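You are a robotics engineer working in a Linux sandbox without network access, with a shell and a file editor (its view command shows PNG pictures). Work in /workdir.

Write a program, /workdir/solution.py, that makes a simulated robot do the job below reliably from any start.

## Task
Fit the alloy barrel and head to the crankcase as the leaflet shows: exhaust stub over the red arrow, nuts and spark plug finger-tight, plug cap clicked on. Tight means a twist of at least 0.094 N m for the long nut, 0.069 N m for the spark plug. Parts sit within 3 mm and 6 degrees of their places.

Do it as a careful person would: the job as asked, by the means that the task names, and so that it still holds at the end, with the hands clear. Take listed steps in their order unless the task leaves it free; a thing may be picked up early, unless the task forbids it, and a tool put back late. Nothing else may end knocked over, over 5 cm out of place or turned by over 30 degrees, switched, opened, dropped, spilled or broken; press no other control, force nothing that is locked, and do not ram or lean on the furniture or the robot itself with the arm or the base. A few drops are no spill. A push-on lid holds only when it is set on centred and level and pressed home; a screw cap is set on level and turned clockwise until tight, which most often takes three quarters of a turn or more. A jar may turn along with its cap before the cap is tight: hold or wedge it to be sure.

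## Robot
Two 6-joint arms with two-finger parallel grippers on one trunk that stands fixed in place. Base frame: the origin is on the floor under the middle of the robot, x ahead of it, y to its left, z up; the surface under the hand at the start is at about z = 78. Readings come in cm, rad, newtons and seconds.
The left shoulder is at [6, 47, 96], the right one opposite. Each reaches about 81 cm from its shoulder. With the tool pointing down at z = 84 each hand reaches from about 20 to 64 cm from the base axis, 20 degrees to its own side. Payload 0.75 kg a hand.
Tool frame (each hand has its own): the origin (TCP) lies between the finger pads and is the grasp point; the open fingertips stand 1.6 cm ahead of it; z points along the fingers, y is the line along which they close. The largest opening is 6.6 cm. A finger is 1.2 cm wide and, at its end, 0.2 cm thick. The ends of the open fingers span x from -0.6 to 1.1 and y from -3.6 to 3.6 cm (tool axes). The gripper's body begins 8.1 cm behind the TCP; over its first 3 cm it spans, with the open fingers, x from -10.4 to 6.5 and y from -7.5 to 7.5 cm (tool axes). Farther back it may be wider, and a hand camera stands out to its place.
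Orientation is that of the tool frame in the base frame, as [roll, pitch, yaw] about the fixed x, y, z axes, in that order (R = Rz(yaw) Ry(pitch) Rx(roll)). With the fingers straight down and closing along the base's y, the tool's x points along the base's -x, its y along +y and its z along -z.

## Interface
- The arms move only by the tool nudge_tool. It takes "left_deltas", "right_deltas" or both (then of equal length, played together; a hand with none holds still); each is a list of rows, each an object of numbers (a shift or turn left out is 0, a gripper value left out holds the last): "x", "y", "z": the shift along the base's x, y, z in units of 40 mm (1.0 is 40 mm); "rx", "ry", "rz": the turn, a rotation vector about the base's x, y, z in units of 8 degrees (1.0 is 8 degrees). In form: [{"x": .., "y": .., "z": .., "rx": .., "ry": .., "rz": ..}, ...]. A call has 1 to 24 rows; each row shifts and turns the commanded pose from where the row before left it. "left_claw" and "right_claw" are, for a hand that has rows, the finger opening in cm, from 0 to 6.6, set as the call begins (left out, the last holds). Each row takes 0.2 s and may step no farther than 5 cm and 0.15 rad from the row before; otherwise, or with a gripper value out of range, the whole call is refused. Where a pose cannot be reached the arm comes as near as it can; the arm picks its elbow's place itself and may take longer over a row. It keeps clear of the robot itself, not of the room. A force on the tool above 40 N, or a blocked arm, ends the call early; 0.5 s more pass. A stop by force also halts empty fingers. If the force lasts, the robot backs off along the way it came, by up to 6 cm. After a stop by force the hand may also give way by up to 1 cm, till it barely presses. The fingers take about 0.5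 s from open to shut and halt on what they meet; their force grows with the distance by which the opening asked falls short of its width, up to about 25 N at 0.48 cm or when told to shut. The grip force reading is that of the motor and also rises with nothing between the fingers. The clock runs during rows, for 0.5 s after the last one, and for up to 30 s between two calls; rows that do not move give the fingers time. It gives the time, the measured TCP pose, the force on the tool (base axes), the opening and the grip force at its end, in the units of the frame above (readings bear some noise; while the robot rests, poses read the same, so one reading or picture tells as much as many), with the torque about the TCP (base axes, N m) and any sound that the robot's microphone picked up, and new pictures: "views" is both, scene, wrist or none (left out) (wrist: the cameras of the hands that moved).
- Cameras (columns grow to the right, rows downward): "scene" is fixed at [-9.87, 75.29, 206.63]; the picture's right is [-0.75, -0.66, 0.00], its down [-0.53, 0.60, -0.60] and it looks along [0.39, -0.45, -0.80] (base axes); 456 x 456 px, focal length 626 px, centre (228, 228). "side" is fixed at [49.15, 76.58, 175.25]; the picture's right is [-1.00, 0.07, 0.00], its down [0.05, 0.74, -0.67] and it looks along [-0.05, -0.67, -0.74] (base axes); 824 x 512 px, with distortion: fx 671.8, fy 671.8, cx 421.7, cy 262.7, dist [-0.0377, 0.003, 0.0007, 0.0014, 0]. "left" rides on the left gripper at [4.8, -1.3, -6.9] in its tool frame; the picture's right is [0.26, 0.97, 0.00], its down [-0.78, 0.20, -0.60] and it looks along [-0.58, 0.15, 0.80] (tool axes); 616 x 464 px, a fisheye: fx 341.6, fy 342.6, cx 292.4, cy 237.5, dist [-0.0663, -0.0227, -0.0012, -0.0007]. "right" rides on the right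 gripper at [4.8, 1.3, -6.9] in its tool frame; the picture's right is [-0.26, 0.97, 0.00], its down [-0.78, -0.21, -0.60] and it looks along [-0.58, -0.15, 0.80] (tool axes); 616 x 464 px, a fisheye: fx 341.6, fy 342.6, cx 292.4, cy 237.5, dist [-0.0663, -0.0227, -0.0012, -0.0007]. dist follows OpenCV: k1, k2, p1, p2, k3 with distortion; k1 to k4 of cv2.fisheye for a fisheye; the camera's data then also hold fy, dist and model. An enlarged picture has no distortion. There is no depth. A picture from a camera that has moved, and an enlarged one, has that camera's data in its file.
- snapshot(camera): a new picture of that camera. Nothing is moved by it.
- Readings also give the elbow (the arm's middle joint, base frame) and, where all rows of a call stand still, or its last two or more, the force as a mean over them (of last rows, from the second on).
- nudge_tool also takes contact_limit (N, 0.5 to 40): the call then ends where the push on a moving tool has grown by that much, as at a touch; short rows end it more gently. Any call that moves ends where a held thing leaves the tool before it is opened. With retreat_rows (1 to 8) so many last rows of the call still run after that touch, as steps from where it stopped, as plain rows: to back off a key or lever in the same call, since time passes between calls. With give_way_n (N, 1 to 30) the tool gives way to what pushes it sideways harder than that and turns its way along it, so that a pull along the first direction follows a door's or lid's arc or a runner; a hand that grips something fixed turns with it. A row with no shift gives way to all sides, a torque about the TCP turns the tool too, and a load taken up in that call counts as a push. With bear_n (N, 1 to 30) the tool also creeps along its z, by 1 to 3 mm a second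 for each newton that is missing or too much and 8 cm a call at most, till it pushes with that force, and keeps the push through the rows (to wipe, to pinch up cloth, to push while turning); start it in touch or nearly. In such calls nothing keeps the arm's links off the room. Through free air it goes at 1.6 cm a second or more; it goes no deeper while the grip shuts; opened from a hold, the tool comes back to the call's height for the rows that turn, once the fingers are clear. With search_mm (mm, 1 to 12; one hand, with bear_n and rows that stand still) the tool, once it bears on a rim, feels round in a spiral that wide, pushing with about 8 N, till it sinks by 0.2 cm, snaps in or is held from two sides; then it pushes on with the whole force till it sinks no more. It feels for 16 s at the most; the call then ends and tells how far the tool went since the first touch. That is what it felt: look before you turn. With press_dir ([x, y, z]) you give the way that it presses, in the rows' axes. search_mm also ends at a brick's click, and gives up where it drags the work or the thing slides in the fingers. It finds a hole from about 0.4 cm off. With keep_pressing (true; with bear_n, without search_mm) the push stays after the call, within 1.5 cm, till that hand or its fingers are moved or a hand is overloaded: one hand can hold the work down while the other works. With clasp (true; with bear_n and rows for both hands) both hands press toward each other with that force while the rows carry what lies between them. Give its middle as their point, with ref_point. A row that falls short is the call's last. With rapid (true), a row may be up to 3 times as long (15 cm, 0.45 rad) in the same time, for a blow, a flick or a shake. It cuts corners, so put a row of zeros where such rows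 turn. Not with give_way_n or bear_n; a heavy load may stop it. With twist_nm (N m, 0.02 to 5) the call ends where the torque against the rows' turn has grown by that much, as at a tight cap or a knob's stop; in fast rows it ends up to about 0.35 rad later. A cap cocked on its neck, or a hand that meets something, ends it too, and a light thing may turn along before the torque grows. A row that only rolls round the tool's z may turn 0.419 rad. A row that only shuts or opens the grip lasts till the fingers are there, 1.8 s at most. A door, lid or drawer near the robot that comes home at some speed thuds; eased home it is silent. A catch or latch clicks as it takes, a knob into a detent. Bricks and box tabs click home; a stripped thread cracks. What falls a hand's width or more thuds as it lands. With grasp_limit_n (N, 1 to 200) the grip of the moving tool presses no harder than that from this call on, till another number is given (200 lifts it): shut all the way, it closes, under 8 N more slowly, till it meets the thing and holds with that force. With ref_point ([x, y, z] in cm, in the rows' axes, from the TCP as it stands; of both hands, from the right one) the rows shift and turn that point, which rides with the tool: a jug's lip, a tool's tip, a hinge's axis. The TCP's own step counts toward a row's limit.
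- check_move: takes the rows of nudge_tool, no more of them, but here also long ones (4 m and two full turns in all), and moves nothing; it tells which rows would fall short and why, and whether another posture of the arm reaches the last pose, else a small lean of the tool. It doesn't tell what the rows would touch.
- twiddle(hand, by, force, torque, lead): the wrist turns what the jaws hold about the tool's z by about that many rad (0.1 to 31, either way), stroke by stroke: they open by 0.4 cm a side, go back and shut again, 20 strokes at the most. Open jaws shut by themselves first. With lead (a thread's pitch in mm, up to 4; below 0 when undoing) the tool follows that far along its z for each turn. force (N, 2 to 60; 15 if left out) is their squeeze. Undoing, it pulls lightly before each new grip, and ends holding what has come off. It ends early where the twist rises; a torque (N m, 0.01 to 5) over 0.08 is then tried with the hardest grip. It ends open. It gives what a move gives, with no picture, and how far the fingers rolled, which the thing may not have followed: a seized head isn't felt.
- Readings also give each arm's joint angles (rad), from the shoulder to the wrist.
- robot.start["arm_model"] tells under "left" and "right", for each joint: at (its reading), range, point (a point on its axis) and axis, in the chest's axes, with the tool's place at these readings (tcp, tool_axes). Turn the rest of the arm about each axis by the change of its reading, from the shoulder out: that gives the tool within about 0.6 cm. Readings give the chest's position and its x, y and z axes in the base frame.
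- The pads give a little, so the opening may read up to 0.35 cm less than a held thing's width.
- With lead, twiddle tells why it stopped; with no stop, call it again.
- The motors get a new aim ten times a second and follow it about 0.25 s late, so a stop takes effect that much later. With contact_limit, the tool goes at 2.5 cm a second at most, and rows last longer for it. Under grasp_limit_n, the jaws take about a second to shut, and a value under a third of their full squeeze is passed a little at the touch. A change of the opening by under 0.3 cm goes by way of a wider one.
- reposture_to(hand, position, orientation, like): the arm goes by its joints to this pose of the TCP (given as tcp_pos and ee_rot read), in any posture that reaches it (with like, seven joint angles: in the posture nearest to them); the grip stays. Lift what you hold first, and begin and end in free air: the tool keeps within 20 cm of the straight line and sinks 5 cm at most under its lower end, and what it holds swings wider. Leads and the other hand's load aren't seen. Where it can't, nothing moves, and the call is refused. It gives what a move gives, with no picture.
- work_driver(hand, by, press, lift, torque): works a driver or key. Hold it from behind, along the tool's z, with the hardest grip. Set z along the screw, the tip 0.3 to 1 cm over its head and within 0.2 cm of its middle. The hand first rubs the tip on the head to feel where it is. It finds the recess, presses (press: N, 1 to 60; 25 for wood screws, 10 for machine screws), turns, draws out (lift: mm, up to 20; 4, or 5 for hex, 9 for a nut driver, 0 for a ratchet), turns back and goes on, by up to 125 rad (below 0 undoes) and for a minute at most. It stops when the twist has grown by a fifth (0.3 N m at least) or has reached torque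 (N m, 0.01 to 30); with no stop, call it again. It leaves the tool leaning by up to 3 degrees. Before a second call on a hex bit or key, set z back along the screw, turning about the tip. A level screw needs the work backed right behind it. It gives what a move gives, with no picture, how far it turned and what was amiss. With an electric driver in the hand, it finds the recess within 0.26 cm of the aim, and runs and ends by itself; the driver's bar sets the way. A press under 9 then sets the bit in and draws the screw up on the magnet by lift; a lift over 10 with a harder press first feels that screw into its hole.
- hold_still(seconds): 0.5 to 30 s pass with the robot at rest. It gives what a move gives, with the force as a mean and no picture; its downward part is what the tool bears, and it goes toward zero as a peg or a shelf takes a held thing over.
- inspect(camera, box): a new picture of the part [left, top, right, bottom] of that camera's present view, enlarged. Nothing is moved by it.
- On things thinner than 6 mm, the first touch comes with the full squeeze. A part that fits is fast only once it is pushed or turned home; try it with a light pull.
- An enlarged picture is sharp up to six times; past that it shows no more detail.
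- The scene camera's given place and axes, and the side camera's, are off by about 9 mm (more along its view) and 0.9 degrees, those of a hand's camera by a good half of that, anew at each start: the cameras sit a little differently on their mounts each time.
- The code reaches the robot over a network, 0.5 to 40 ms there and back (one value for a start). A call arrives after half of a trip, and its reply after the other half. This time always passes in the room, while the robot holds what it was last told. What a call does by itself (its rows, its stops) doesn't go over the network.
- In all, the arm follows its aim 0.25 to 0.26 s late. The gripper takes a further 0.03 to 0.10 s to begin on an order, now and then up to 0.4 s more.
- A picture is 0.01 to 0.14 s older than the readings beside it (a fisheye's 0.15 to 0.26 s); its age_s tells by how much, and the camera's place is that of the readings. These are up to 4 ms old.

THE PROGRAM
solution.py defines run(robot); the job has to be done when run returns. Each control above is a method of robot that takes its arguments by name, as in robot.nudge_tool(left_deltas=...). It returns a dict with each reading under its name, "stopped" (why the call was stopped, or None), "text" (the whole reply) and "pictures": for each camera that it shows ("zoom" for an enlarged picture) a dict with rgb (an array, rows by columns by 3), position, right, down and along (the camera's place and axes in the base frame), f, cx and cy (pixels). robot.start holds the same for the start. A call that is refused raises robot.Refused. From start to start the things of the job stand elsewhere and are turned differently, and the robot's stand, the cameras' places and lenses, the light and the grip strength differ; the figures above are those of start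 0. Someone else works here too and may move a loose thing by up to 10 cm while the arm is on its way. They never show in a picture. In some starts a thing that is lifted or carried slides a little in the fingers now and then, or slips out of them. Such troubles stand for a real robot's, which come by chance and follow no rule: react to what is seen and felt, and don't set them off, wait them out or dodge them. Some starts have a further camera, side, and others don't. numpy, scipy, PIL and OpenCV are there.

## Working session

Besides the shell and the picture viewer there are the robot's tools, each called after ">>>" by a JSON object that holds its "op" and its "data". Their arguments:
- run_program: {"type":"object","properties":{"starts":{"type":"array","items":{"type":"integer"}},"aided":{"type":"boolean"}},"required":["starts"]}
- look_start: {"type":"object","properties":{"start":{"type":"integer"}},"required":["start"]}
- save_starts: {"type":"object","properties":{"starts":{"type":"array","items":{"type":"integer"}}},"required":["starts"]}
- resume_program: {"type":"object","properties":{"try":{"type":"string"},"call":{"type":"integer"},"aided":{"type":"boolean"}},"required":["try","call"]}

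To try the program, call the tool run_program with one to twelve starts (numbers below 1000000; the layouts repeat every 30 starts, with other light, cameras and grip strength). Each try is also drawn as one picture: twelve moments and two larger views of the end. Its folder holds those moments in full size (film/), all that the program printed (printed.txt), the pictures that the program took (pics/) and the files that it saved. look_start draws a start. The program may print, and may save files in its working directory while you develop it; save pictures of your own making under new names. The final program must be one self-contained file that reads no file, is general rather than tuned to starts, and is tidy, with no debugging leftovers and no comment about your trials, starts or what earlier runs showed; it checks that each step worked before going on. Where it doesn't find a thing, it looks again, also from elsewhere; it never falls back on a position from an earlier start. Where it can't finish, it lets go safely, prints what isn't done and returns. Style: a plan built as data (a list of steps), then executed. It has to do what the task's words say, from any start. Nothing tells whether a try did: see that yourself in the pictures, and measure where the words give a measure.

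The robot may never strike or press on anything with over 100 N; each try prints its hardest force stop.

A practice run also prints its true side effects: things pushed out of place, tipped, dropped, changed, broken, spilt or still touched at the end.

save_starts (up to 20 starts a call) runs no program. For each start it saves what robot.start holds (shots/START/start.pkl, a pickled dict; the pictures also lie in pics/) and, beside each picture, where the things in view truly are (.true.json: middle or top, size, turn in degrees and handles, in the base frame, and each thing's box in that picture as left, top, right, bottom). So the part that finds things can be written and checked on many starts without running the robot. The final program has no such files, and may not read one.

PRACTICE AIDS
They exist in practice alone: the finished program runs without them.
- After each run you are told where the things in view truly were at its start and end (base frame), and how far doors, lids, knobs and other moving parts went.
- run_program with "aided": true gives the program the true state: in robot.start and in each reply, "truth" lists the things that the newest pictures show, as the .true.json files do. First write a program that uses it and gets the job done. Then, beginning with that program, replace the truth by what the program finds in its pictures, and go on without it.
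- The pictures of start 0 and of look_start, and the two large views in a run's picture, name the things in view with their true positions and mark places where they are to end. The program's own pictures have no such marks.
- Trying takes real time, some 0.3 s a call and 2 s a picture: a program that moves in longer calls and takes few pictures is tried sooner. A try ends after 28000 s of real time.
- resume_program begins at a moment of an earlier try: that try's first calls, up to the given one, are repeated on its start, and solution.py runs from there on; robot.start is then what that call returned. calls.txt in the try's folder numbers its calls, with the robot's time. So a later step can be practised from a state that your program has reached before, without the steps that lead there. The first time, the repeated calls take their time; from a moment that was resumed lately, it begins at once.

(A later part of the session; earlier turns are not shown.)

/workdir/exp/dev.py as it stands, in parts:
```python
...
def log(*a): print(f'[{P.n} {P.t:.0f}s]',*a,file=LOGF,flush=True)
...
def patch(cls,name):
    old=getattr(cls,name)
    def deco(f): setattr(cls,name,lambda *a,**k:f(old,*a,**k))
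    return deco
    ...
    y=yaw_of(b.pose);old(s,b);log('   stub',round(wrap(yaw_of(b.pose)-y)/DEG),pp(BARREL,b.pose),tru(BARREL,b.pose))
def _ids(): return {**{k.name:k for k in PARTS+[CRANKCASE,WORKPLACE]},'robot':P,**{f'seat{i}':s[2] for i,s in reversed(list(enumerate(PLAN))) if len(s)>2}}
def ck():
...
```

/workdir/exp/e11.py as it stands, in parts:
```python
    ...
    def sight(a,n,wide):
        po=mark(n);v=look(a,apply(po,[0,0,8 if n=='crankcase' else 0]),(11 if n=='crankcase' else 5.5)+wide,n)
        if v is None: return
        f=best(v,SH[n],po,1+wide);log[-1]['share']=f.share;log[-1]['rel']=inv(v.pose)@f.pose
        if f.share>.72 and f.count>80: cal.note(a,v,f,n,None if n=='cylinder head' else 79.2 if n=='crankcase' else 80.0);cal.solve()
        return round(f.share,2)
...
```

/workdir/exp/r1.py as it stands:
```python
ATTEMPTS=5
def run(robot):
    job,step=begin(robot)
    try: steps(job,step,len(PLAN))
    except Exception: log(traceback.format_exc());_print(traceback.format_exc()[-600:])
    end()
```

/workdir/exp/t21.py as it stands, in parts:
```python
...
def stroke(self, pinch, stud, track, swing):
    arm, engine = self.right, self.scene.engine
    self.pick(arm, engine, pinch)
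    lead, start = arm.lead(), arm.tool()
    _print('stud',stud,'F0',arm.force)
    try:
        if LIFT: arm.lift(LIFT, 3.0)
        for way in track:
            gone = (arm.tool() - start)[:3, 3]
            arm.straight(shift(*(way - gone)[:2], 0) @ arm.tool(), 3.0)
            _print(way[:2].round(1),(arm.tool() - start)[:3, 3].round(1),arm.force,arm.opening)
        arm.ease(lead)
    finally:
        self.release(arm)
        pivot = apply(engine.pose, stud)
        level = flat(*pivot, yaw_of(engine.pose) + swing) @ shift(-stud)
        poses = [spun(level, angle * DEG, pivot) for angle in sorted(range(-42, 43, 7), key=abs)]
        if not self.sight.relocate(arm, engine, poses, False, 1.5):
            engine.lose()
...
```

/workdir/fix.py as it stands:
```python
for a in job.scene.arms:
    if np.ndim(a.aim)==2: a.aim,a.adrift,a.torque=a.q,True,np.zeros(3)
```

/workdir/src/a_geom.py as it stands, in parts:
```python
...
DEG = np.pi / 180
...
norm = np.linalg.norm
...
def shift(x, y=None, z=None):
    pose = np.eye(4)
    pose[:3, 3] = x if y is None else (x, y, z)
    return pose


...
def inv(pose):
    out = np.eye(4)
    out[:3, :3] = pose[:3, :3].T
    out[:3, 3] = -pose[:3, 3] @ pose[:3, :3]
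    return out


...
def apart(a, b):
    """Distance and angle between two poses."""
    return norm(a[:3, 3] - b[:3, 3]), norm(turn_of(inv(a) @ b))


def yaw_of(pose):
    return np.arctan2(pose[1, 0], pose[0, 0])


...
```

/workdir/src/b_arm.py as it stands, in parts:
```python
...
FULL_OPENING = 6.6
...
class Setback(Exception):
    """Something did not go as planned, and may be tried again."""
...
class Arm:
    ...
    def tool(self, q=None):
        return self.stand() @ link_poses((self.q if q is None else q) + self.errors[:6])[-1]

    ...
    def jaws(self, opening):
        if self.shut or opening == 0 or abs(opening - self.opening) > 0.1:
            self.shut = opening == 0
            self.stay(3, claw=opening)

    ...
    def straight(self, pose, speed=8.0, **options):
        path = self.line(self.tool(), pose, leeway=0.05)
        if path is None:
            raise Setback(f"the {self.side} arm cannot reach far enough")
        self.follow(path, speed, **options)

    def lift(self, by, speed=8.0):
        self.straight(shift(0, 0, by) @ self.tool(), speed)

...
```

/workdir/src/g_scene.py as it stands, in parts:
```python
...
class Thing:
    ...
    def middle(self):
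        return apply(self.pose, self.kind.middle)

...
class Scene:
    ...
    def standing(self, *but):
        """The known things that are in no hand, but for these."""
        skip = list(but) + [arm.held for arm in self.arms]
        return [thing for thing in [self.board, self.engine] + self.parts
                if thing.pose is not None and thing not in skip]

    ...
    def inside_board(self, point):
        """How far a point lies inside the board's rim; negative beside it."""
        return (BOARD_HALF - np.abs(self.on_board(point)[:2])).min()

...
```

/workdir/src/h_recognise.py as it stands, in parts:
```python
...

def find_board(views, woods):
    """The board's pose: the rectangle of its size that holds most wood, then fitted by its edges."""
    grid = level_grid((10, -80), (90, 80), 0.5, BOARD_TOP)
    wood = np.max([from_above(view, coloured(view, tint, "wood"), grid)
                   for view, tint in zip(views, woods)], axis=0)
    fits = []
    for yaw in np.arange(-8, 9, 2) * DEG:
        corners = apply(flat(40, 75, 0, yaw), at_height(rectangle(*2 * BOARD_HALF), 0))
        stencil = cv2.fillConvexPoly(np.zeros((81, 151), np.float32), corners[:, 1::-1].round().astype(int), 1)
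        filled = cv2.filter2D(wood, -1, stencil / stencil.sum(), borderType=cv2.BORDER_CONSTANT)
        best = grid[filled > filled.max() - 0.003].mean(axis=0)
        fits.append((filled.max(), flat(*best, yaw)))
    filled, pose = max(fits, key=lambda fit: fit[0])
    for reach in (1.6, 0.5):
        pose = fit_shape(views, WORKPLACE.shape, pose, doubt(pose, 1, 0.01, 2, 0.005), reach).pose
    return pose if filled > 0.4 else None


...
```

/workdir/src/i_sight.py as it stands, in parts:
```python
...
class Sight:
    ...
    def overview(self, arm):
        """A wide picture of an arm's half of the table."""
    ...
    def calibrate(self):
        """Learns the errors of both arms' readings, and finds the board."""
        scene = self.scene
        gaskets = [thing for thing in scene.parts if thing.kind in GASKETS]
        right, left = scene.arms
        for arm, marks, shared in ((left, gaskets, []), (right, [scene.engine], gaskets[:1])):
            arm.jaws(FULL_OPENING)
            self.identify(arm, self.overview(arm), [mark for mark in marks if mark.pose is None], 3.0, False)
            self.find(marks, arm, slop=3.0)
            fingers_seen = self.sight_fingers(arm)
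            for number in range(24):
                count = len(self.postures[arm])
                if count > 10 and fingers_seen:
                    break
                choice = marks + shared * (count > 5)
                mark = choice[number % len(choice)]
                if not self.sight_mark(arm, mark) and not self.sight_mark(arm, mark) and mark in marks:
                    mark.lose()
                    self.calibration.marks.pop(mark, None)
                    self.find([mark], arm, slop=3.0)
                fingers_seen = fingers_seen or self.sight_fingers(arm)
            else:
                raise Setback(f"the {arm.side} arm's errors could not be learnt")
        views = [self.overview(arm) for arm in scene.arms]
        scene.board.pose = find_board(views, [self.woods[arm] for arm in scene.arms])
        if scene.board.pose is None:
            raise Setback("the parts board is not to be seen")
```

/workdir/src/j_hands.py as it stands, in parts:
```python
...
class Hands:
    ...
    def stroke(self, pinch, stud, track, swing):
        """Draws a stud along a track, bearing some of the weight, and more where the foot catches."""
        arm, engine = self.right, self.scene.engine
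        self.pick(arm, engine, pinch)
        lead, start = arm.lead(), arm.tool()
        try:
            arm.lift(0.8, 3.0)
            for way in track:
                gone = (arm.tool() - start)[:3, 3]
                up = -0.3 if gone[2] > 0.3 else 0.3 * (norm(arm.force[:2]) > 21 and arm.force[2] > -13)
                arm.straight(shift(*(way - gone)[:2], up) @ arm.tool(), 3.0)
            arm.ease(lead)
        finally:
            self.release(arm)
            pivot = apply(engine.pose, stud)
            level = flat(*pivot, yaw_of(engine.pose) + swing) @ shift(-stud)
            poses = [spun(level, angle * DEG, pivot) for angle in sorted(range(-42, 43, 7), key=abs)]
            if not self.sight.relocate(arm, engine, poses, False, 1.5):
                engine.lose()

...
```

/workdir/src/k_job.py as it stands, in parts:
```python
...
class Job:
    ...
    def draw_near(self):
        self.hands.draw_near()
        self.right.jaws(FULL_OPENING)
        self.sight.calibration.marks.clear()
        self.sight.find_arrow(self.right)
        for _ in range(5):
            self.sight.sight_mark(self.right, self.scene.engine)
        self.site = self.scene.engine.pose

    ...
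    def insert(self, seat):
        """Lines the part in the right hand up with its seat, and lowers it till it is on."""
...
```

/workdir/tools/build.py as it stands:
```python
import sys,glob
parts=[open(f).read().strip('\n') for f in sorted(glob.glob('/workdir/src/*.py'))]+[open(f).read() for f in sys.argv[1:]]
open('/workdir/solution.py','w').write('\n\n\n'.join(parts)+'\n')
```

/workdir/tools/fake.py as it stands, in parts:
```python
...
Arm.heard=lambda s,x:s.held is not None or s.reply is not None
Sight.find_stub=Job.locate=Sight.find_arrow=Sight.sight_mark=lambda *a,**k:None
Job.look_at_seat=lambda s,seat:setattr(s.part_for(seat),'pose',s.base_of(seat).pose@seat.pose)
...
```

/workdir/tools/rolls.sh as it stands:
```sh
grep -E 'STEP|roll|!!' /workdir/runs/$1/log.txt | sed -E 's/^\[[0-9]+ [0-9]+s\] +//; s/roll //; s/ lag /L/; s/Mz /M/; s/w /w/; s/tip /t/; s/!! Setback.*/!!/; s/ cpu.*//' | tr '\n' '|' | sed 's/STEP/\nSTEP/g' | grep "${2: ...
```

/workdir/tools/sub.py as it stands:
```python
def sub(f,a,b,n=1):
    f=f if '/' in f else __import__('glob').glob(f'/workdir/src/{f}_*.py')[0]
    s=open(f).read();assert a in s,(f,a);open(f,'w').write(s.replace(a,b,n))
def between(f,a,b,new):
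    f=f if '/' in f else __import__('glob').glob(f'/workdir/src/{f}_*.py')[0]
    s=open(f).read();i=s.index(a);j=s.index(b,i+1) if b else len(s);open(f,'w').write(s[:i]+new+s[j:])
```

```bash
cd /workdir && export OMP_NUM_THREADS=1 OPENBLAS_NUM_THREADS=1 && python3 - <<'E'
import sys;sys.path.insert(0,'tools')
from sub import *
sub('j','''        """Draws a stud along a track, bearing some of the weight, and more where the foot catches."""''','''        """Draws a stud along a track, and sees where that has left the crankcase."""''')
sub('j','''            arm.lift(0.8, 3.0)
            for way in track:
                gone = (arm.tool() - start)[:3, 3]
                up = -0.3 if gone[2] > 0.3 else 0.3 * (norm(arm.force[:2]) > 21 and arm.force[2] > -13)
                arm.straight(shift(*(way - gone)[:2], up) @ arm.tool(), 3.0)
''','''            for way in track:
                gone = (arm.tool() - start)[:3, 3]
                arm.straight(shift(*(way - gone)[:2], 0) @ arm.tool(), 3.0)
''')
between('i','''        views = [self.overview(arm) for arm in scene.arms]''',None,'''        self.find_board()

    def find_board(self):
        """Finds the board; if it has slid since it was last found, so have the parts on it."""
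        scene, before = self.scene, self.scene.board.pose
        views = [self.overview(arm) for arm in scene.arms]
        pose = board_in(views, [self.woods[arm] for arm in scene.arms])
        if pose is None or before is not None and apart(before, pose)[0] > 8:
            raise Setback("the parts board is not to be seen")
        if before is not None and max(np.divide(apart(before, pose), (0.6, 0.02))) > 1:
            for part in scene.standing(scene.board, scene.engine):
                if scene.inside_board(part.middle()) > 0:
                    part.pose = pose @ inv(before) @ part.pose
        scene.board.pose = pose
''')
sub('h','def find_board(','def board_in(')
sub('k','''        self.right.jaws(FULL_OPENING)
        self.sight.calibration.marks.clear()
''','''        self.right.jaws(FULL_OPENING)
        self.sight.calibration.marks.clear()
        self.sight.find_board()
''')
s=open('exp/dev.py').read()
s=s.replace("def _ids()","""@patch(Sight,'find_board')
def _(old,s):
    old(s);t=[t for t in P.truth if 'board' in t['name']];log('   BOARD',s.scene.board.pose[:2,3],round(yaw_of(s.scene.board.pose)/DEG,1),t and (t[0]['centre'],t[0]['yaw']+90))
def _ids()""")
open('exp/dev.py','w').write(s)
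E
sed -i 's/^ATTEMPTS=5/ATTEMPTS=7/' exp/r1.py; python3 tools/build.py && python3 tools/lint.py; sed -i 's/^Sight.find_stub=/Sight.find_board=Sight.find_stub=/' tools/fake.py; python3 tools/fake.py 24; python3 tools/build.py exp/dev.py exp/r1.py
```

```text
unknown attrs ['Refused', 'equations', 'inspect', 'nudge_tool', 'reduceat', 'reposture_to', 'setter', 'start', 'suppress']
long lines [1685]
24 ok cpu 15 calls 480 t 673 R:barrel(57,-39)L0>(39,-65) R:head(38,-34)L0>(37,-41) R:crankc(60,-21)L25>(52,-25) R:crankc(53,-27)L30>(47,-27) R:gasket(36,2)L0! R:barrel(39,-65)L0! R:gasket(50,1)L20! R:head(37,-41)L10! R:nut(32,-17)L0 R:nut(48,-42)L0 R:nut(28,7)L0 L:nut(44,11)L7>(38,-6) R:nut(38,-6)L0 L:plug(51,20)L7>(38,-5) R:plug(38,-5)L0 L:cap(52,11)L8>(38,-5) R:cap(38,-5)L0!
```

>>> {"op": "run_program", "data": {"starts": [420,422,424,426,428,429,431,436,446,447,448,449], "aided": true}}

```text
start 420: the program ran to its end; ended at 1710 s after 1288 calls; force stops 0; side effects: none; picture: runs/045_start420/film.png
truly, at the start (base frame, cm): crankcase middle [59.0, -11.0, 89.2], turned -90.0 degrees; base gasket middle [46.2, 6.5, 80.1], turned -84.0 degrees; alloy barrel middle [58.2, -27.4, 83.2], turned -105.0 degrees; copper head gasket middle [60.0, 6.0, 80.0], turned -98.0 degrees; cylinder head middle [42.5, -37.3, 80.7], turned -2.0 degrees; long nut middle [38.0, -14.2, 79.5], turned 158.0 degrees; long nut middle [39.1, -3.5, 78.7], turned 32.0 degrees; long nut middle [64.3, 13.9, 80.7], turned 166.0 degrees; long nut middle [68.4, -13.2, 79.5], turned 88.0 degrees; spark plug middle [55.1, 20.2, 82.4], turned 76.0 degrees; plug cap middle [45.2, 16.5, 81.7], turned -70.0 degrees; engine parts board middle [54.0, -11.0, 79.3], turned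 -90.0 degrees
truly, at the end (base frame, cm): crankcase middle [49.0, -29.5, 89.2], turned -31.0 degrees; base gasket middle [48.9, -29.4, 90.1], turned -121.0 degrees; alloy barrel middle [48.7, -30.1, 92.9], turned -30.0 degrees; copper head gasket middle [49.1, -29.4, 97.0], turned -121.0 degrees; cylinder head middle [49.1, -29.4, 98.5], turned -31.0 degrees; long nut middle [52.8, -28.5, 99.7], turned 70.0 degrees; long nut middle [45.2, -30.5, 99.7], turned 92.0 degrees; long nut middle [50.0, -33.3, 99.7], turned 38.0 degrees; long nut middle [48.0, -25.7, 99.7], turned -90.0 degrees; spark plug middle [49.1, -29.4, 100.8], turned -19.0 degrees; plug cap middle [49.1, -29.4, 103.3], turned 61.0 degrees
truly, parts that move: vice jaw slides from 0 (shut) to 80 (open) mm: 0 at the start, 0 to 0 on the way, 0 at the end; vice screw bar turns from 0 (shut) to 200 (open) degrees: 0 at the start, 0 to 0 on the way, 0 at the end; top spares chest drawer slides from 0 (shut) to 315 (open) mm: 0 at the start, 0 to 0 on the way, 0 at the end
DONE

start 422: the program ran to its end; ended at 1737 s after 1291 calls; force stops 0; side effects: none; picture: runs/045_start422/film.png
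truly, at the start (base frame, cm): crankcase middle [56.3, -11.2, 89.1], turned 93.0 degrees; base gasket middle [36.2, 11.5, 80.1], turned -84.0 degrees; alloy barrel middle [56.7, -27.3, 83.2], turned 92.0 degrees; copper head gasket middle [50.0, 11.0, 80.0], turned -98.0 degrees; cylinder head middle [32.3, -22.7, 80.7], turned 158.0 degrees; long nut middle [54.5, 27.9, 79.5], turned 27.0 degrees; long nut middle [28.7, -0.5, 79.5], turned 78.0 degrees; long nut middle [50.1, 19.5, 80.7], turned 16.0 degrees; long nut middle [44.7, -8.9, 80.7], turned -1.0 degrees; spark plug middle [40.2, 27.6, 81.2], turned 57.0 degrees; plug cap middle [33.5, 27.8, 80.5], turned -50.0 degrees; engine parts board middle [44.0, -6.0, 79.3], turned -90.0 degrees
truly, at the end (base frame, cm): crankcase middle [47.6, -28.1, 89.2], turned 75.0 degrees; base gasket middle [47.6, -28.1, 90.1], turned -105.0 degrees; alloy barrel middle [48.3, -28.3, 92.9], turned 75.0 degrees; copper head gasket middle [47.6, -28.2, 97.0], turned -105.0 degrees; cylinder head middle [47.5, -28.2, 98.5], turned 75.0 degrees; long nut middle [51.1, -26.1, 99.7], turned -101.0 degrees; long nut middle [49.6, -31.6, 99.7], turned 154.0 degrees; long nut middle [44.2, -30.1, 99.7], turned -101.0 degrees; long nut middle [45.6, -24.7, 99.7], turned -16.0 degrees; spark plug middle [47.5, -28.2, 100.8], turned -137.0 degrees; plug cap middle [47.5, -28.2, 103.3], turned 143.0 degrees
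truly, parts that move: vice jaw slides from 0 (shut) to 80 (open) mm: 0 at the start, 0 to 0 on the way, 0 at the end; vice screw bar turns from 0 (shut) to 200 (open) degrees: 0 at the start, 0 to 0 on the way, 0 at the end; parts scale tare button slides from 0 (shut) to 2 (open) mm: -0 at the start, -0 to -0 on the way, -0 at the end; top spares chest drawer slides from 0 (shut) to 315 (open) mm: 0 at the start, 0 to 0 on the way, 0 at the end
Setback in 'draw the crankcase within reach': the right arm was stopped in row 1 (right hand): the held thing left the tool; the commanded pose is now the measured one
DONE

start 424: the program ran to its end; ended at 1950 s after 1481 calls; force stops 0; side effects: none; picture: runs/045_start424/film.png
truly, at the start (base frame, cm): crankcase middle [56.3, 0.3, 89.2], turned 13.0 degrees; base gasket middle [41.2, 21.5, 80.1], turned -84.0 degrees; alloy barrel middle [58.2, -20.7, 83.2], turned 44.0 degrees; copper head gasket middle [55.0, 21.0, 80.0], turned -98.0 degrees; cylinder head middle [41.8, -16.0, 80.7], turned -85.0 degrees; long nut middle [56.3, 30.6, 80.7], turned 87.0 degrees; long nut middle [46.8, 35.2, 80.7], turned -37.0 degrees; long nut middle [32.4, 13.0, 79.5], turned 7.0 degrees; long nut middle [43.1, -7.4, 80.7], turned 167.0 degrees; spark plug middle [50.1, 39.2, 81.2], turned 6.0 degrees; plug cap middle [39.3, 9.9, 81.7], turned 36.0 degrees; engine parts board middle [49.0, 4.0, 79.3], turned -90.0 degrees
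truly, at the end (base frame, cm): crankcase middle [41.5, -18.5, 89.2], turned 96.0 degrees; base gasket middle [41.4, -18.5, 90.1], turned 6.0 degrees; alloy barrel middle [42.2, -18.5, 92.9], turned 96.0 degrees; copper head gasket middle [41.5, -18.6, 97.0], turned 7.0 degrees; cylinder head middle [41.4, -18.6, 98.5], turned -84.0 degrees; long nut middle [44.0, -15.4, 99.7], turned 139.0 degrees; long nut middle [39.0, -21.6, 99.7], turned -27.0 degrees; long nut middle [44.5, -21.0, 99.7], turned -23.0 degrees; long nut middle [38.4, -16.0, 99.7], turned 91.0 degrees; spark plug middle [41.4, -18.6, 100.8], turned -10.0 degrees; plug cap middle [41.4, -18.6, 103.3], turned -151.0 degrees; vice jaw middle [32.0, -59.0, 85.0], slid to 0.0 (shut 0.0, open 8.0); vice screw bar middle [24.5, -59.0, 82.6], turned to 0.0 degrees (shut 0.0, open 200.0)
truly, parts that move: vice jaw slides from 0 (shut) to 80 (open) mm: 0 at the start, 0 to 0 on the way, 0 at the end; vice screw bar turns from 0 (shut) to 200 (open) degrees: 0 at the start, 0 to 0 on the way, 0 at the end; top spares chest drawer slides from 0 (shut) to 315 (open) mm: 0 at the start, 0 to 0 on the way, 0 at the end
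DONE

start 426: the program ran to its end; ended at 1903 s after 1439 calls; force stops 0; side effects: none; picture: runs/045_start426/film.png
truly, at the start (base frame, cm): crankcase middle [59.1, -6.8, 89.1], turned 176.0 degrees; base gasket middle [39.7, 20.2, 80.1], turned -84.0 degrees; alloy barrel middle [58.0, -25.2, 83.2], turned -159.0 degrees; copper head gasket middle [53.5, 19.7, 80.0], turned -98.0 degrees; cylinder head middle [38.5, -16.6, 80.7], turned -49.0 degrees; long nut middle [41.3, 4.2, 80.7], turned -35.0 degrees; long nut middle [43.6, -2.8, 80.7], turned -168.0 degrees; long nut middle [33.1, -1.6, 79.5], turned -101.0 degrees; long nut middle [42.6, -6.0, 80.7], turned 47.0 degrees; spark plug middle [45.5, 33.8, 82.4], turned -44.0 degrees; plug cap middle [56.2, 32.9, 81.7], turned -62.0 degrees; engine parts board middle [47.6, 2.7, 79.3], turned -90.0 degrees
truly, at the end (base frame, cm): crankcase middle [43.4, -20.9, 89.2], turned 130.0 degrees; base gasket middle [43.4, -21.0, 90.1], turned 40.0 degrees; alloy barrel middle [43.9, -20.5, 92.9], turned 130.0 degrees; copper head gasket middle [43.4, -21.0, 97.0], turned -140.0 degrees; cylinder head middle [43.4, -21.0, 98.5], turned -50.0 degrees; long nut middle [43.7, -16.9, 99.7], turned -39.0 degrees; long nut middle [39.4, -20.5, 99.7], turned 155.0 degrees; long nut middle [47.3, -21.2, 99.7], turned -148.0 degrees; long nut middle [43.0, -24.8, 99.7], turned 47.0 degrees; spark plug middle [43.4, -21.0, 100.8], turned 54.0 degrees; plug cap middle [43.4, -21.0, 103.3], turned -152.0 degrees; vice jaw middle [32.0, -59.0, 85.0], slid to 0.0 (shut 0.0, open 8.0); vice screw bar middle [24.5, -59.0, 82.6], turned to 0.0 degrees (shut 0.0, open 200.0)
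truly, parts that move: vice jaw slides from 0 (shut) to 80 (open) mm: 0 at the start, 0 to 0 on the way, 0 at the end; vice screw bar turns from 0 (shut) to 200 (open) degrees: 0 at the start, 0 to 0 on the way, 0 at the end; top spares chest drawer slides from 0 (shut) to 315 (open) mm: 0 at the start, 0 to 0 on the way, 0 at the end
DONE

start 428: the program ran to its end; ended at 1831 s after 1364 calls; force stops 0; side effects: none; picture: runs/045_start428/film.png
truly, at the start (base frame, cm): crankcase middle [54.0, 4.0, 89.2], turned -90.0 degrees; base gasket middle [41.2, 21.5, 80.1], turned -84.0 degrees; alloy barrel middle [59.5, -23.4, 83.2], turned -22.0 degrees; copper head gasket middle [55.0, 21.0, 80.0], turned -98.0 degrees; cylinder head middle [39.0, -18.5, 80.7], turned -50.0 degrees; long nut middle [32.9, 8.9, 79.5], turned 107.0 degrees; long nut middle [44.9, 13.0, 80.7], turned -178.0 degrees; long nut middle [60.9, 13.5, 80.7], turned -87.0 degrees; long nut middle [41.4, -7.4, 80.7], turned -54.0 degrees; spark plug middle [58.0, 29.1, 82.4], turned 115.0 degrees; plug cap middle [32.9, 20.0, 80.5], turned -26.0 degrees; engine parts board middle [49.0, 4.0, 79.3], turned -90.0 degrees
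truly, at the end (base frame, cm): crankcase middle [41.6, -19.2, 89.2], turned 17.0 degrees; base gasket middle [41.5, -19.3, 90.1], turned -72.0 degrees; alloy barrel middle [41.8, -19.9, 92.9], turned 16.0 degrees; copper head gasket middle [41.6, -19.3, 97.0], turned 106.0 degrees; cylinder head middle [41.7, -19.2, 98.5], turned 16.0 degrees; long nut middle [39.7, -22.7, 99.7], turned 163.0 degrees; long nut middle [38.1, -17.4, 99.7], turned 170.0 degrees; long nut middle [45.1, -21.1, 99.7], turned 76.0 degrees; long nut middle [43.5, -15.7, 99.7], turned 132.0 degrees; spark plug middle [41.7, -19.2, 100.8], turned 62.0 degrees; plug cap middle [41.7, -19.2, 103.3], turned 6.0 degrees; vice jaw middle [32.0, -59.0, 85.0], slid to 0.0 (shut 0.0, open 8.0); vice screw bar middle [24.5, -59.0, 82.6], turned to 0.0 degrees (shut 0.0, open 200.0)
truly, parts that move: vice jaw slides from 0 (shut) to 80 (open) mm: 0 at the start, 0 to 0 on the way, 0 at the end; vice screw bar turns from 0 (shut) to 200 (open) degrees: 0 at the start, 0 to 0 on the way, 0 at the end
Setback in 'run a long nut down': the long nut is not on its seat
Setback in 'run a long nut down': the right arm was stopped in row 6 (right hand): the held thing left the tool; the commanded pose is now the measured one
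DONE

start 429: the program ran to its end; ended at 2033 s after 1544 calls; force stops 0; side effects: none; picture: runs/045_start429/film.png
truly, at the start (base frame, cm): crankcase middle [52.0, 3.1, 89.2], turned 70.0 degrees; base gasket middle [41.2, 21.5, 80.1], turned -84.0 degrees; alloy barrel middle [64.6, -18.5, 82.7], turned -69.0 degrees; copper head gasket middle [55.0, 21.0, 80.0], turned -98.0 degrees; cylinder head middle [38.9, -22.9, 80.7], turned 103.0 degrees; long nut middle [36.8, 31.0, 80.7], turned 129.0 degrees; long nut middle [63.6, 5.6, 79.5], turned -34.0 degrees; long nut middle [46.1, 30.1, 80.7], turned 121.0 degrees; long nut middle [40.1, 13.3, 80.7], turned -90.0 degrees; spark plug middle [48.8, 37.3, 81.2], turned -117.0 degrees; plug cap middle [34.0, 11.8, 80.5], turned 119.0 degrees; engine parts board middle [49.0, 4.0, 79.3], turned -90.0 degrees
truly, at the end (base frame, cm): crankcase middle [42.7, -17.8, 89.2], turned 108.0 degrees; base gasket middle [42.7, -17.9, 90.1], turned 19.0 degrees; alloy barrel middle [43.3, -17.7, 92.9], turned 109.0 degrees; copper head gasket middle [42.7, -18.0, 97.0], turned 18.0 degrees; cylinder head middle [42.7, -18.0, 98.5], turned 108.0 degrees; long nut middle [40.9, -21.4, 99.7], turned 78.0 degrees; long nut middle [46.2, -19.6, 99.7], turned -130.0 degrees; long nut middle [44.4, -14.3, 99.7], turned -87.0 degrees; long nut middle [39.1, -16.1, 99.7], turned 45.0 degrees; spark plug middle [42.7, -18.0, 100.8], turned -161.0 degrees; plug cap middle [42.7, -18.0, 103.3], turned 171.0 degrees; vice jaw middle [32.0, -59.0, 85.0], slid to 0.0 (shut 0.0, open 8.0); vice screw bar middle [24.5, -59.0, 82.6], turned to 0.0 degrees (shut 0.0, open 200.0)
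truly, parts that move: vice jaw slides from 0 (shut) to 80 (open) mm: 0 at the start, 0 to 0 on the way, 0 at the end; vice screw bar turns from 0 (shut) to 200 (open) degrees: 0 at the start, 0 to 0 on the way, 0 at the end; top spares chest drawer slides from 0 (shut) to 315 (open) mm: 0 at the start, 0 to 0 on the way, 0 at the end; parts scale tare button slides from 0 (shut) to 2 (open) mm: -0 at the start, -0 to -0 on the way, -0 at the end
Setback in 'draw the crankcase within reach': the right arm was stopped in row 7 (right hand): the held thing left the tool; the commanded pose is now the measured one
Setback in 'draw the crankcase within reach': the right arm was stopped in row 9 (right hand): the held thing left the tool; the commanded pose is now the measured one
Setback in 'draw the crankcase within reach': the cylinder head is not where it was
Setback in 'screw the spark plug in': the spark plug is not where it was
DONE

start 431: the program ran to its end; ended at 1687 s after 1254 calls; force stops 0; side effects: none; picture: runs/045_start431/film.png
truly, at the start (base frame, cm): crankcase middle [48.6, -8.1, 89.2], turned -91.0 degrees; base gasket middle [35.9, 9.5, 80.1], turned -85.0 degrees; alloy barrel middle [56.7, -28.6, 83.2], turned 0.0 degrees; copper head gasket middle [49.7, 8.9, 80.0], turned -99.0 degrees; cylinder head middle [36.3, -37.3, 80.7], turned 92.0 degrees; long nut middle [31.5, 19.8, 80.7], turned -100.0 degrees; long nut middle [44.9, -27.6, 80.7], turned -177.0 degrees; long nut middle [27.4, -2.8, 79.5], turned 180.0 degrees; long nut middle [37.1, -6.6, 80.7], turned -60.0 degrees; spark plug middle [54.3, 29.5, 81.2], turned 165.0 degrees; plug cap middle [38.5, 29.3, 80.5], turned -178.0 degrees; engine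 parts board middle [43.6, -8.1, 79.3], turned -91.0 degrees
truly, at the end (base frame, cm): crankcase middle [44.8, -23.9, 89.2], turned -49.0 degrees; base gasket middle [44.9, -23.7, 90.1], turned -139.0 degrees; alloy barrel middle [44.3, -24.3, 92.9], turned -49.0 degrees; copper head gasket middle [44.8, -23.8, 97.0], turned -49.0 degrees; cylinder head middle [44.7, -23.9, 98.5], turned -49.0 degrees; long nut middle [44.5, -27.8, 99.7], turned 104.0 degrees; long nut middle [48.7, -24.1, 99.7], turned 161.0 degrees; long nut middle [45.1, -19.9, 99.7], turned 86.0 degrees; long nut middle [40.8, -23.6, 99.7], turned 164.0 degrees; spark plug middle [44.7, -23.9, 100.8], turned 70.0 degrees; plug cap middle [44.7, -23.9, 103.3], turned 44.0 degrees; vice jaw middle [26.9, -69.0, 85.0], slid to 0.0 (shut 0.0, open 8.0)
truly, parts that move: vice jaw slides from 0 (shut) to 80 (open) mm: 0 at the start, 0 to 0 on the way, 0 at the end; vice screw bar turns from 0 (shut) to 200 (open) degrees: 0 at the start, 0 to 0 on the way, 0 at the end; parts scale tare button slides from 0 (shut) to 2 (open) mm: -0 at the start, -0 to -0 on the way, -0 at the end
Setback in 'draw the crankcase within reach': the right arm was stopped in row 8 (right hand): the held thing left the tool; the commanded pose is now the measured one
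Setback in 'draw the crankcase within reach': the right arm was stopped in row 8 (right hand): the held thing left the tool; the commanded pose is now the measured one
DONE

start 436: the program ran to its end; ended at 1763 s after 1329 calls; force stops 0; side effects: none; picture: runs/045_start436/film.png
truly, at the start (base frame, cm): crankcase middle [53.6, 1.4, 89.2], turned -90.0 degrees; base gasket middle [40.9, 18.9, 80.1], turned -84.0 degrees; alloy barrel middle [55.2, -26.3, 83.2], turned -90.0 degrees; copper head gasket middle [54.7, 18.4, 80.0], turned -98.0 degrees; cylinder head middle [41.3, -18.6, 80.7], turned -85.0 degrees; long nut middle [54.8, -8.5, 80.7], turned -125.0 degrees; long nut middle [36.5, -1.3, 80.7], turned 107.0 degrees; long nut middle [35.8, 29.9, 80.7], turned 78.0 degrees; long nut middle [43.0, -10.2, 80.7], turned -170.0 degrees; spark plug middle [41.8, 4.3, 82.4], turned -87.0 degrees; plug cap middle [40.2, 37.9, 80.5], turned 34.0 degrees; engine parts board middle [48.6, 1.4, 79.3], turned -90.0 degrees; vice jaw middle [32.0, -59.0, 85.0], slid to 0.0 (shut 0.0, open 8.0)
truly, at the end (base frame, cm): crankcase middle [42.2, -19.6, 89.2], turned -3.0 degrees; base gasket middle [42.3, -19.6, 90.1], turned 177.0 degrees; alloy barrel middle [42.2, -20.3, 92.9], turned -3.0 degrees; copper head gasket middle [42.2, -19.5, 97.0], turned 176.0 degrees; cylinder head middle [42.2, -19.5, 98.5], turned -3.0 degrees; long nut middle [39.3, -22.2, 99.7], turned 19.0 degrees; long nut middle [39.5, -16.7, 99.7], turned 30.0 degrees; long nut middle [44.9, -22.5, 99.7], turned -49.0 degrees; long nut middle [45.1, -16.9, 99.7], turned 87.0 degrees; spark plug middle [42.2, -19.5, 100.8], turned -141.0 degrees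; plug cap middle [42.2, -19.5, 103.3], turned 76.0 degrees; vice jaw middle [32.0, -59.0, 85.0], slid to 0.0 (shut 0.0, open 8.0); vice screw bar middle [24.5, -59.0, 82.6], turned to 0.0 degrees (shut 0.0, open 200.0)
truly, parts that move: vice jaw slides from 0 (shut) to 80 (open) mm: 0 at the start, 0 to 0 on the way, 0 at the end; vice screw bar turns from 0 (shut) to 200 (open) degrees: 0 at the start, 0 to 0 on the way, 0 at the end; top spares chest drawer slides from 0 (shut) to 315 (open) mm: 0 at the start, 0 to 0 on the way, 0 at the end
DONE

start 446: the program ran to its end; ended at 1871 s after 1398 calls; force stops 0; side effects: none; picture: runs/045_start446/film.png
truly, at the start (base frame, cm): crankcase middle [63.5, -3.3, 89.0], turned 35.0 degrees; base gasket middle [40.6, 20.1, 80.1], turned -83.0 degrees; alloy barrel middle [56.6, -25.9, 83.2], turned 100.0 degrees; copper head gasket middle [54.4, 19.7, 80.0], turned -97.0 degrees; cylinder head middle [38.2, -25.9, 80.7], turned 64.0 degrees; long nut middle [35.4, -4.0, 80.7], turned 115.0 degrees; long nut middle [32.3, 5.6, 79.5], turned -62.0 degrees; long nut middle [43.4, -14.1, 80.7], turned 85.0 degrees; long nut middle [37.6, -10.1, 80.7], turned -148.0 degrees; spark plug middle [56.8, 30.9, 82.4], turned -14.0 degrees; plug cap middle [40.3, 28.2, 81.7], turned 76.0 degrees; engine parts board middle [48.6, 2.7, 79.3], turned -89.0 degrees
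truly, at the end (base frame, cm): crankcase middle [42.3, -20.9, 89.2], turned 78.0 degrees; base gasket middle [42.3, -21.0, 90.1], turned -11.0 degrees; alloy barrel middle [43.0, -21.1, 92.9], turned 78.0 degrees; copper head gasket middle [42.3, -21.0, 97.0], turned -102.0 degrees; cylinder head middle [42.3, -21.0, 98.5], turned 79.0 degrees; long nut middle [39.0, -23.1, 99.7], turned 50.0 degrees; long nut middle [45.7, -18.7, 99.7], turned 112.0 degrees; long nut middle [40.2, -17.6, 99.7], turned 34.0 degrees; long nut middle [44.5, -24.2, 99.7], turned 81.0 degrees; spark plug middle [42.3, -21.0, 100.8], turned 48.0 degrees; plug cap middle [42.3, -21.0, 103.3], turned -77.0 degrees; vice jaw middle [32.0, -59.0, 85.0], slid to 0.0 (shut 0.0, open 8.0); vice screw bar middle [24.5, -59.0, 82.6], turned to 0.0 degrees (shut 0.0, open 200.0)
truly, parts that move: vice jaw slides from 0 (shut) to 80 (open) mm: 0 at the start, 0 to 0 on the way, 0 at the end; vice screw bar turns from 0 (shut) to 200 (open) degrees: 0 at the start, 0 to 0 on the way, 0 at the end
DONE

start 447: the program ran to its end; ended at 1895 s after 1389 calls; force stops 0; side effects: none; picture: runs/045_start447/film.png
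truly, at the start (base frame, cm): crankcase middle [59.0, -1.0, 89.2], turned -90.0 degrees; base gasket middle [46.2, 16.5, 80.1], turned -84.0 degrees; alloy barrel middle [65.1, -19.8, 83.2], turned -121.0 degrees; copper head gasket middle [60.0, 16.0, 80.0], turned -98.0 degrees; cylinder head middle [46.8, -21.0, 80.7], turned -85.0 degrees; long nut middle [48.2, 29.5, 80.7], turned 173.0 degrees; long nut middle [40.7, 6.7, 80.7], turned -77.0 degrees; long nut middle [41.3, -12.4, 80.7], turned -84.0 degrees; long nut middle [37.9, 12.0, 79.5], turned 24.0 degrees; spark plug middle [50.0, 35.3, 81.2], turned -153.0 degrees; plug cap middle [44.5, 33.3, 79.0], turned -175.0 degrees; engine parts board middle [54.0, -1.0, 79.3], turned -90.0 degrees
truly, at the end (base frame, cm): crankcase middle [46.2, -26.8, 89.1], turned -37.0 degrees; base gasket middle [46.2, -26.9, 90.0], turned 142.0 degrees; alloy barrel middle [45.7, -27.4, 92.8], turned -38.0 degrees; copper head gasket middle [46.1, -27.0, 96.9], turned -128.0 degrees; cylinder head middle [46.0, -27.0, 98.4], turned -38.0 degrees; long nut middle [46.6, -30.9, 99.6], turned 87.0 degrees; long nut middle [42.2, -27.5, 99.6], turned -34.0 degrees; long nut middle [50.0, -26.4, 99.7], turned -176.0 degrees; long nut middle [45.6, -23.0, 99.7], turned 8.0 degrees; spark plug middle [46.0, -27.0, 100.7], turned 49.0 degrees; plug cap middle [46.0, -27.1, 103.2], turned 31.0 degrees; vice jaw middle [36.9, -64.0, 85.0], slid to 0.0 (shut 0.0, open 8.0); vice screw bar middle [29.5, -64.0, 82.6], turned to 0.0 degrees (shut 0.0, open 200.0)
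truly, parts that move: vice jaw slides from 0 (shut) to 80 (open) mm: 0 at the start, 0 to 0 on the way, 0 at the end; vice screw bar turns from 0 (shut) to 200 (open) degrees: 0 at the start, 0 to 0 on the way, 0 at the end; top spares chest drawer slides from 0 (shut) to 315 (open) mm: 0 at the start, 0 to 0 on the way, 0 at the end; parts scale tare button slides from 0 (shut) to 2 (open) mm: -0 at the start, -0 to -0 on the way, -0 at the end
DONE

start 448: the program ran to its end; ended at 1678 s after 1259 calls; force stops 0; side effects: none; picture: runs/045_start448/film.png
truly, at the start (base frame, cm): crankcase middle [54.0, -16.0, 89.2], turned -90.0 degrees; base gasket middle [41.2, 1.5, 80.1], turned -84.0 degrees; alloy barrel middle [57.8, -36.3, 83.2], turned -78.0 degrees; copper head gasket middle [55.0, 1.0, 80.0], turned -98.0 degrees; cylinder head middle [41.6, -43.3, 80.7], turned 86.0 degrees; long nut middle [33.4, 10.9, 79.5], turned 144.0 degrees; long nut middle [38.0, -11.3, 80.7], turned -128.0 degrees; long nut middle [41.7, -24.1, 80.7], turned 134.0 degrees; long nut middle [63.9, -23.2, 79.5], turned 102.0 degrees; spark plug middle [56.2, 16.0, 81.2], turned 163.0 degrees; plug cap middle [49.4, 20.3, 80.5], turned 16.0 degrees; engine parts board middle [49.0, -16.0, 79.3], turned -90.0 degrees
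truly, at the end (base frame, cm): crankcase middle [50.4, -30.2, 89.2], turned -73.0 degrees; base gasket middle [50.4, -30.2, 90.1], turned -162.0 degrees; alloy barrel middle [49.8, -30.5, 92.9], turned -73.0 degrees; copper head gasket middle [50.6, -30.2, 97.0], turned 17.0 degrees; cylinder head middle [50.5, -30.3, 98.5], turned 107.0 degrees; long nut middle [48.6, -33.7, 99.7], turned -44.0 degrees; long nut middle [46.9, -28.4, 99.7], turned -177.0 degrees; long nut middle [53.9, -32.1, 99.7], turned 133.0 degrees; long nut middle [52.3, -26.7, 99.7], turned 122.0 degrees; spark plug middle [50.5, -30.3, 100.8], turned 91.0 degrees; plug cap middle [50.5, -30.3, 103.3], turned 167.0 degrees; engine parts board middle [49.0, -16.1, 79.3], turned -90.0 degrees
truly, parts that move: vice jaw slides from 0 (shut) to 80 (open) mm: 0 at the start, 0 to 0 on the way, 0 at the end; vice screw bar turns from 0 (shut) to 200 (open) degrees: 0 at the start, 0 to 0 on the way, 0 at the end; top spares chest drawer slides from 0 (shut) to 315 (open) mm: 0 at the start, 0 to 0 on the way, 0 at the end
Setback in 'draw the crankcase within reach': the alloy barrel is not where it was
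DONE

start 449: the program ran to its end; ended at 1828 s after 1357 calls; force stops 0; side effects: none; picture: runs/045_start449/film.png
truly, at the start (base frame, cm): crankcase middle [49.0, -6.0, 89.2], turned -90.0 degrees; base gasket middle [36.2, 11.5, 80.1], turned -84.0 degrees; alloy barrel middle [55.7, -28.1, 83.2], turned 59.0 degrees; copper head gasket middle [50.0, 11.0, 80.0], turned -98.0 degrees; cylinder head middle [35.1, -34.4, 80.7], turned 112.0 degrees; long nut middle [33.7, -11.7, 80.7], turned -169.0 degrees; long nut middle [49.7, 27.6, 79.5], turned -103.0 degrees; long nut middle [27.5, 3.1, 79.5], turned 37.0 degrees; long nut middle [28.3, 14.7, 79.5], turned 35.0 degrees; spark plug middle [37.9, 24.0, 82.4], turned 170.0 degrees; plug cap middle [53.7, 27.8, 80.5], turned 120.0 degrees; engine parts board middle [44.0, -6.0, 79.3], turned -90.0 degrees
truly, at the end (base frame, cm): crankcase middle [43.7, -23.4, 89.2], turned -42.0 degrees; base gasket middle [43.8, -23.3, 90.1], turned -132.0 degrees; alloy barrel middle [43.3, -23.9, 92.9], turned -42.0 degrees; copper head gasket middle [43.8, -23.3, 97.0], turned -132.0 degrees; cylinder head middle [43.7, -23.4, 98.5], turned 138.0 degrees; long nut middle [47.7, -23.2, 99.7], turned 77.0 degrees; long nut middle [43.9, -27.3, 99.7], turned 143.0 degrees; long nut middle [39.8, -23.6, 99.7], turned -33.0 degrees; long nut middle [43.6, -19.4, 99.7], turned 138.0 degrees; spark plug middle [43.7, -23.4, 100.8], turned -71.0 degrees; plug cap middle [43.7, -23.4, 103.3], turned -103.0 degrees; vice jaw middle [27.0, -69.0, 85.0], slid to 0.0 (shut 0.0, open 8.0)
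truly, parts that move: vice jaw slides from 0 (shut) to 80 (open) mm: 0 at the start, 0 to 0 on the way, 0 at the end; vice screw bar turns from 0 (shut) to 200 (open) degrees: 0 at the start, 0 to 0 on the way, 0 at the end; parts scale tare button slides from 0 (shut) to 2 (open) mm: -0 at the start, -0 to -0 on the way, -0 at the end; top spares chest drawer slides from 0 (shut) to 315 (open) mm: 0 at the start, 0 to 0 on the way, 0 at the end
Setback in 'fit the head gasket': the left arm was stopped in row 9 (left hand): the held thing left the tool; the commanded pose is now the measured one
Setback in 'fit the head gasket': the copper head gasket is not on its seat
DONE
```

```bash
cd /workdir && mkdir -p keep && cp -r src keep/src_045 && python3 tools/build.py && cp solution.py keep/solution_045.py; for s in 420 429; do bash tools/rolls.sh 045_start$s | sed -E 's/ tighten (a long nut|the spark plug)//; s/ +/ /g; s/ ?L-?[0-9]+//g; s/ t2[0-9.]+//g' | cut -c1-420; done
```

```text
STEP 11|-1.14>-1.05 M0.04/0.02 w2.44|-1.05>-0.36 M0.0/0.04 w1.36|-0.36>0.33 M0.04/0.08 w1.36|0.33>1.02 M0.08/0.09 w1.35|-1.04>-0.59 STOP M0.01/-0.06 w1.23|-0.59>-0.41 STOP M-0.06/-0.01 w1.26|
STEP 12|-1.11>-1.05 M-0.03/0.03 w2.44|-1.05>-0.36 M-0.01/0.04 w1.38|-0.36>0.33 M0.04/0.03 w1.36|0.33>0.90 STOP M0.03/0.01 w1.22|-1.06>-0.95 STOP M0.09/0.2 w1.25|
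STEP 13|-1.04>-0.37 M0.02/0.02 w1.36|-0.37>0.33 M0.02/0.02 w1.36|0.33>1.02 M0.02/-0.05 w1.27|-1.06>-0.72 STOP M-0.09/-0.07 w1.2|-0.72>-0.67 STOP M-0.07/-0.15 w1.2|
STEP 14|-1.21>-1.06 M-0.03/-0.02 w2.43|-1.05>-0.37 M0.04/0.03 w1.41|-0.37>0.32 M0.03/0.08 w1.4|0.32>0.89 STOP M0.08/0.07 w1.22|-1.06>-1.03 STOP M0.1/0.18 w1.22|
STEP 15|-1.14>-1.05 M0.04/0.03 w2.44|-1.05>-0.39 STOP M0.02/0.11 w1.2|-0.39>-0.38 STOP M0.11/0.06 w1.22|
STEP 16|-1.11>-1.05 M-0.03/-0.03 w2.41|-1.05>-0.80 STOP M-0.02/0.02 w1.2|-0.80>-0.76 STOP M0.02/0.08 w1.21|
STEP 17|-1.05>-0.59 STOP M-0.07/0.11 w1.22|-0.59>-0.59 STOP M0.11/0.15 w1.22|
STEP 18|-1.21>-1.06 M0.02/0.01 w2.45|-1.06>-1.00 STOP M0.05/-0.05 w1.21|-1.00>-0.93 STOP M-0.05/0.14 w1.23|
STEP 20|-1.12>-1.05 M-0.03/0.0 w2.66|-1.05>-1.00 STOP M0.02/-0.14 w1.71|-1.00>-0.36 M-0.14/0.42 w1.53|-0.36>-0.36 STOP M0.42/0.42 w1.53|-0.36>-0.36 STOP M0.42/0.42 w1.53|
STEP 11|-1.04>-0.36 M0.01/0.0 w1.39|-0.36>0.33 M0.0/0.01 w1.39|0.33>1.02 M0.01/0.05 w1.24|-1.04>-0.82 STOP M0.04/-0.02 w1.24|-0.82>-0.72 STOP M-0.02/0.0 w1.24|
STEP 12|-1.15>-1.06 M-0.01/0.03 w2.42|-1.05>-0.36 M-0.02/0.07 w1.4|-0.36>0.33 M0.07/-0.01 w1.33|0.33>0.83 STOP M-0.01/-0.05 w1.2|-1.04>-1.01 STOP M0.06/0.25 w1.26|
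STEP 13|-1.12>-1.05 M-0.03/-0.01 w2.38|-1.05>-0.36 M-0.01/0.03 w1.39|-0.36>0.33 M0.03/-0.08 w1.28|0.33>0.70 STOP M-0.08/-0.05 w1.22|-1.06>-1.03 STOP M0.0/0.05 w1.37|
STEP 14|-1.05>-1.05 M-0.01/-0.04 w2.38|-1.05>-0.36 M0.01/-0.02 w1.4|-0.36>0.33 M-0.02/0.06 w1.4|0.33>1.02 M0.06/-0.01 w1.33|-1.04>-0.65 STOP M-0.04/-0.13 w1.21|-0.65>-0.48 STOP M-0.13/-0.14 w1.22|
STEP 15|-1.04>-0.62 STOP M-0.02/-0.18 w1.22|-0.62>0.04 M-0.18/0.03 w1.39|0.04>0.72 M0.03/0.13 w1.25|-1.05>-0.57 STOP M0.06/0.19 w1.23|-0.57>-0.55 STOP M0.19/0.2 w1.22|
STEP 16|-1.15>-1.05 M0.02/-0.01 w2.4|-1.05>-0.91 STOP M0.11/0.0 w1.21|-0.91>-0.83 STOP M0.0/-0.1 w1.21|
STEP 17|-1.12>-1.05 M0.0/-0.01 w2.41|-1.05>-0.37 M0.02/0.1 w1.21|-0.37>-0.31 STOP M0.1/-0.06 w1.22|-0.31>-0.21 STOP M-0.06/0.16 w1.23|
STEP 18|-1.04>-0.44 STOP M0.02/0.17 w1.19|-0.44>-0.42 STOP M0.17/0.1 w1.19|
STEP 20|-1.07>-1.06 M0.0/0.02 w2.55|-1.05>-0.73 STOP M-0.03/-0.08 w1.49|-0.73>-0.72 STOP M-0.08/0.08 w1.49|
```

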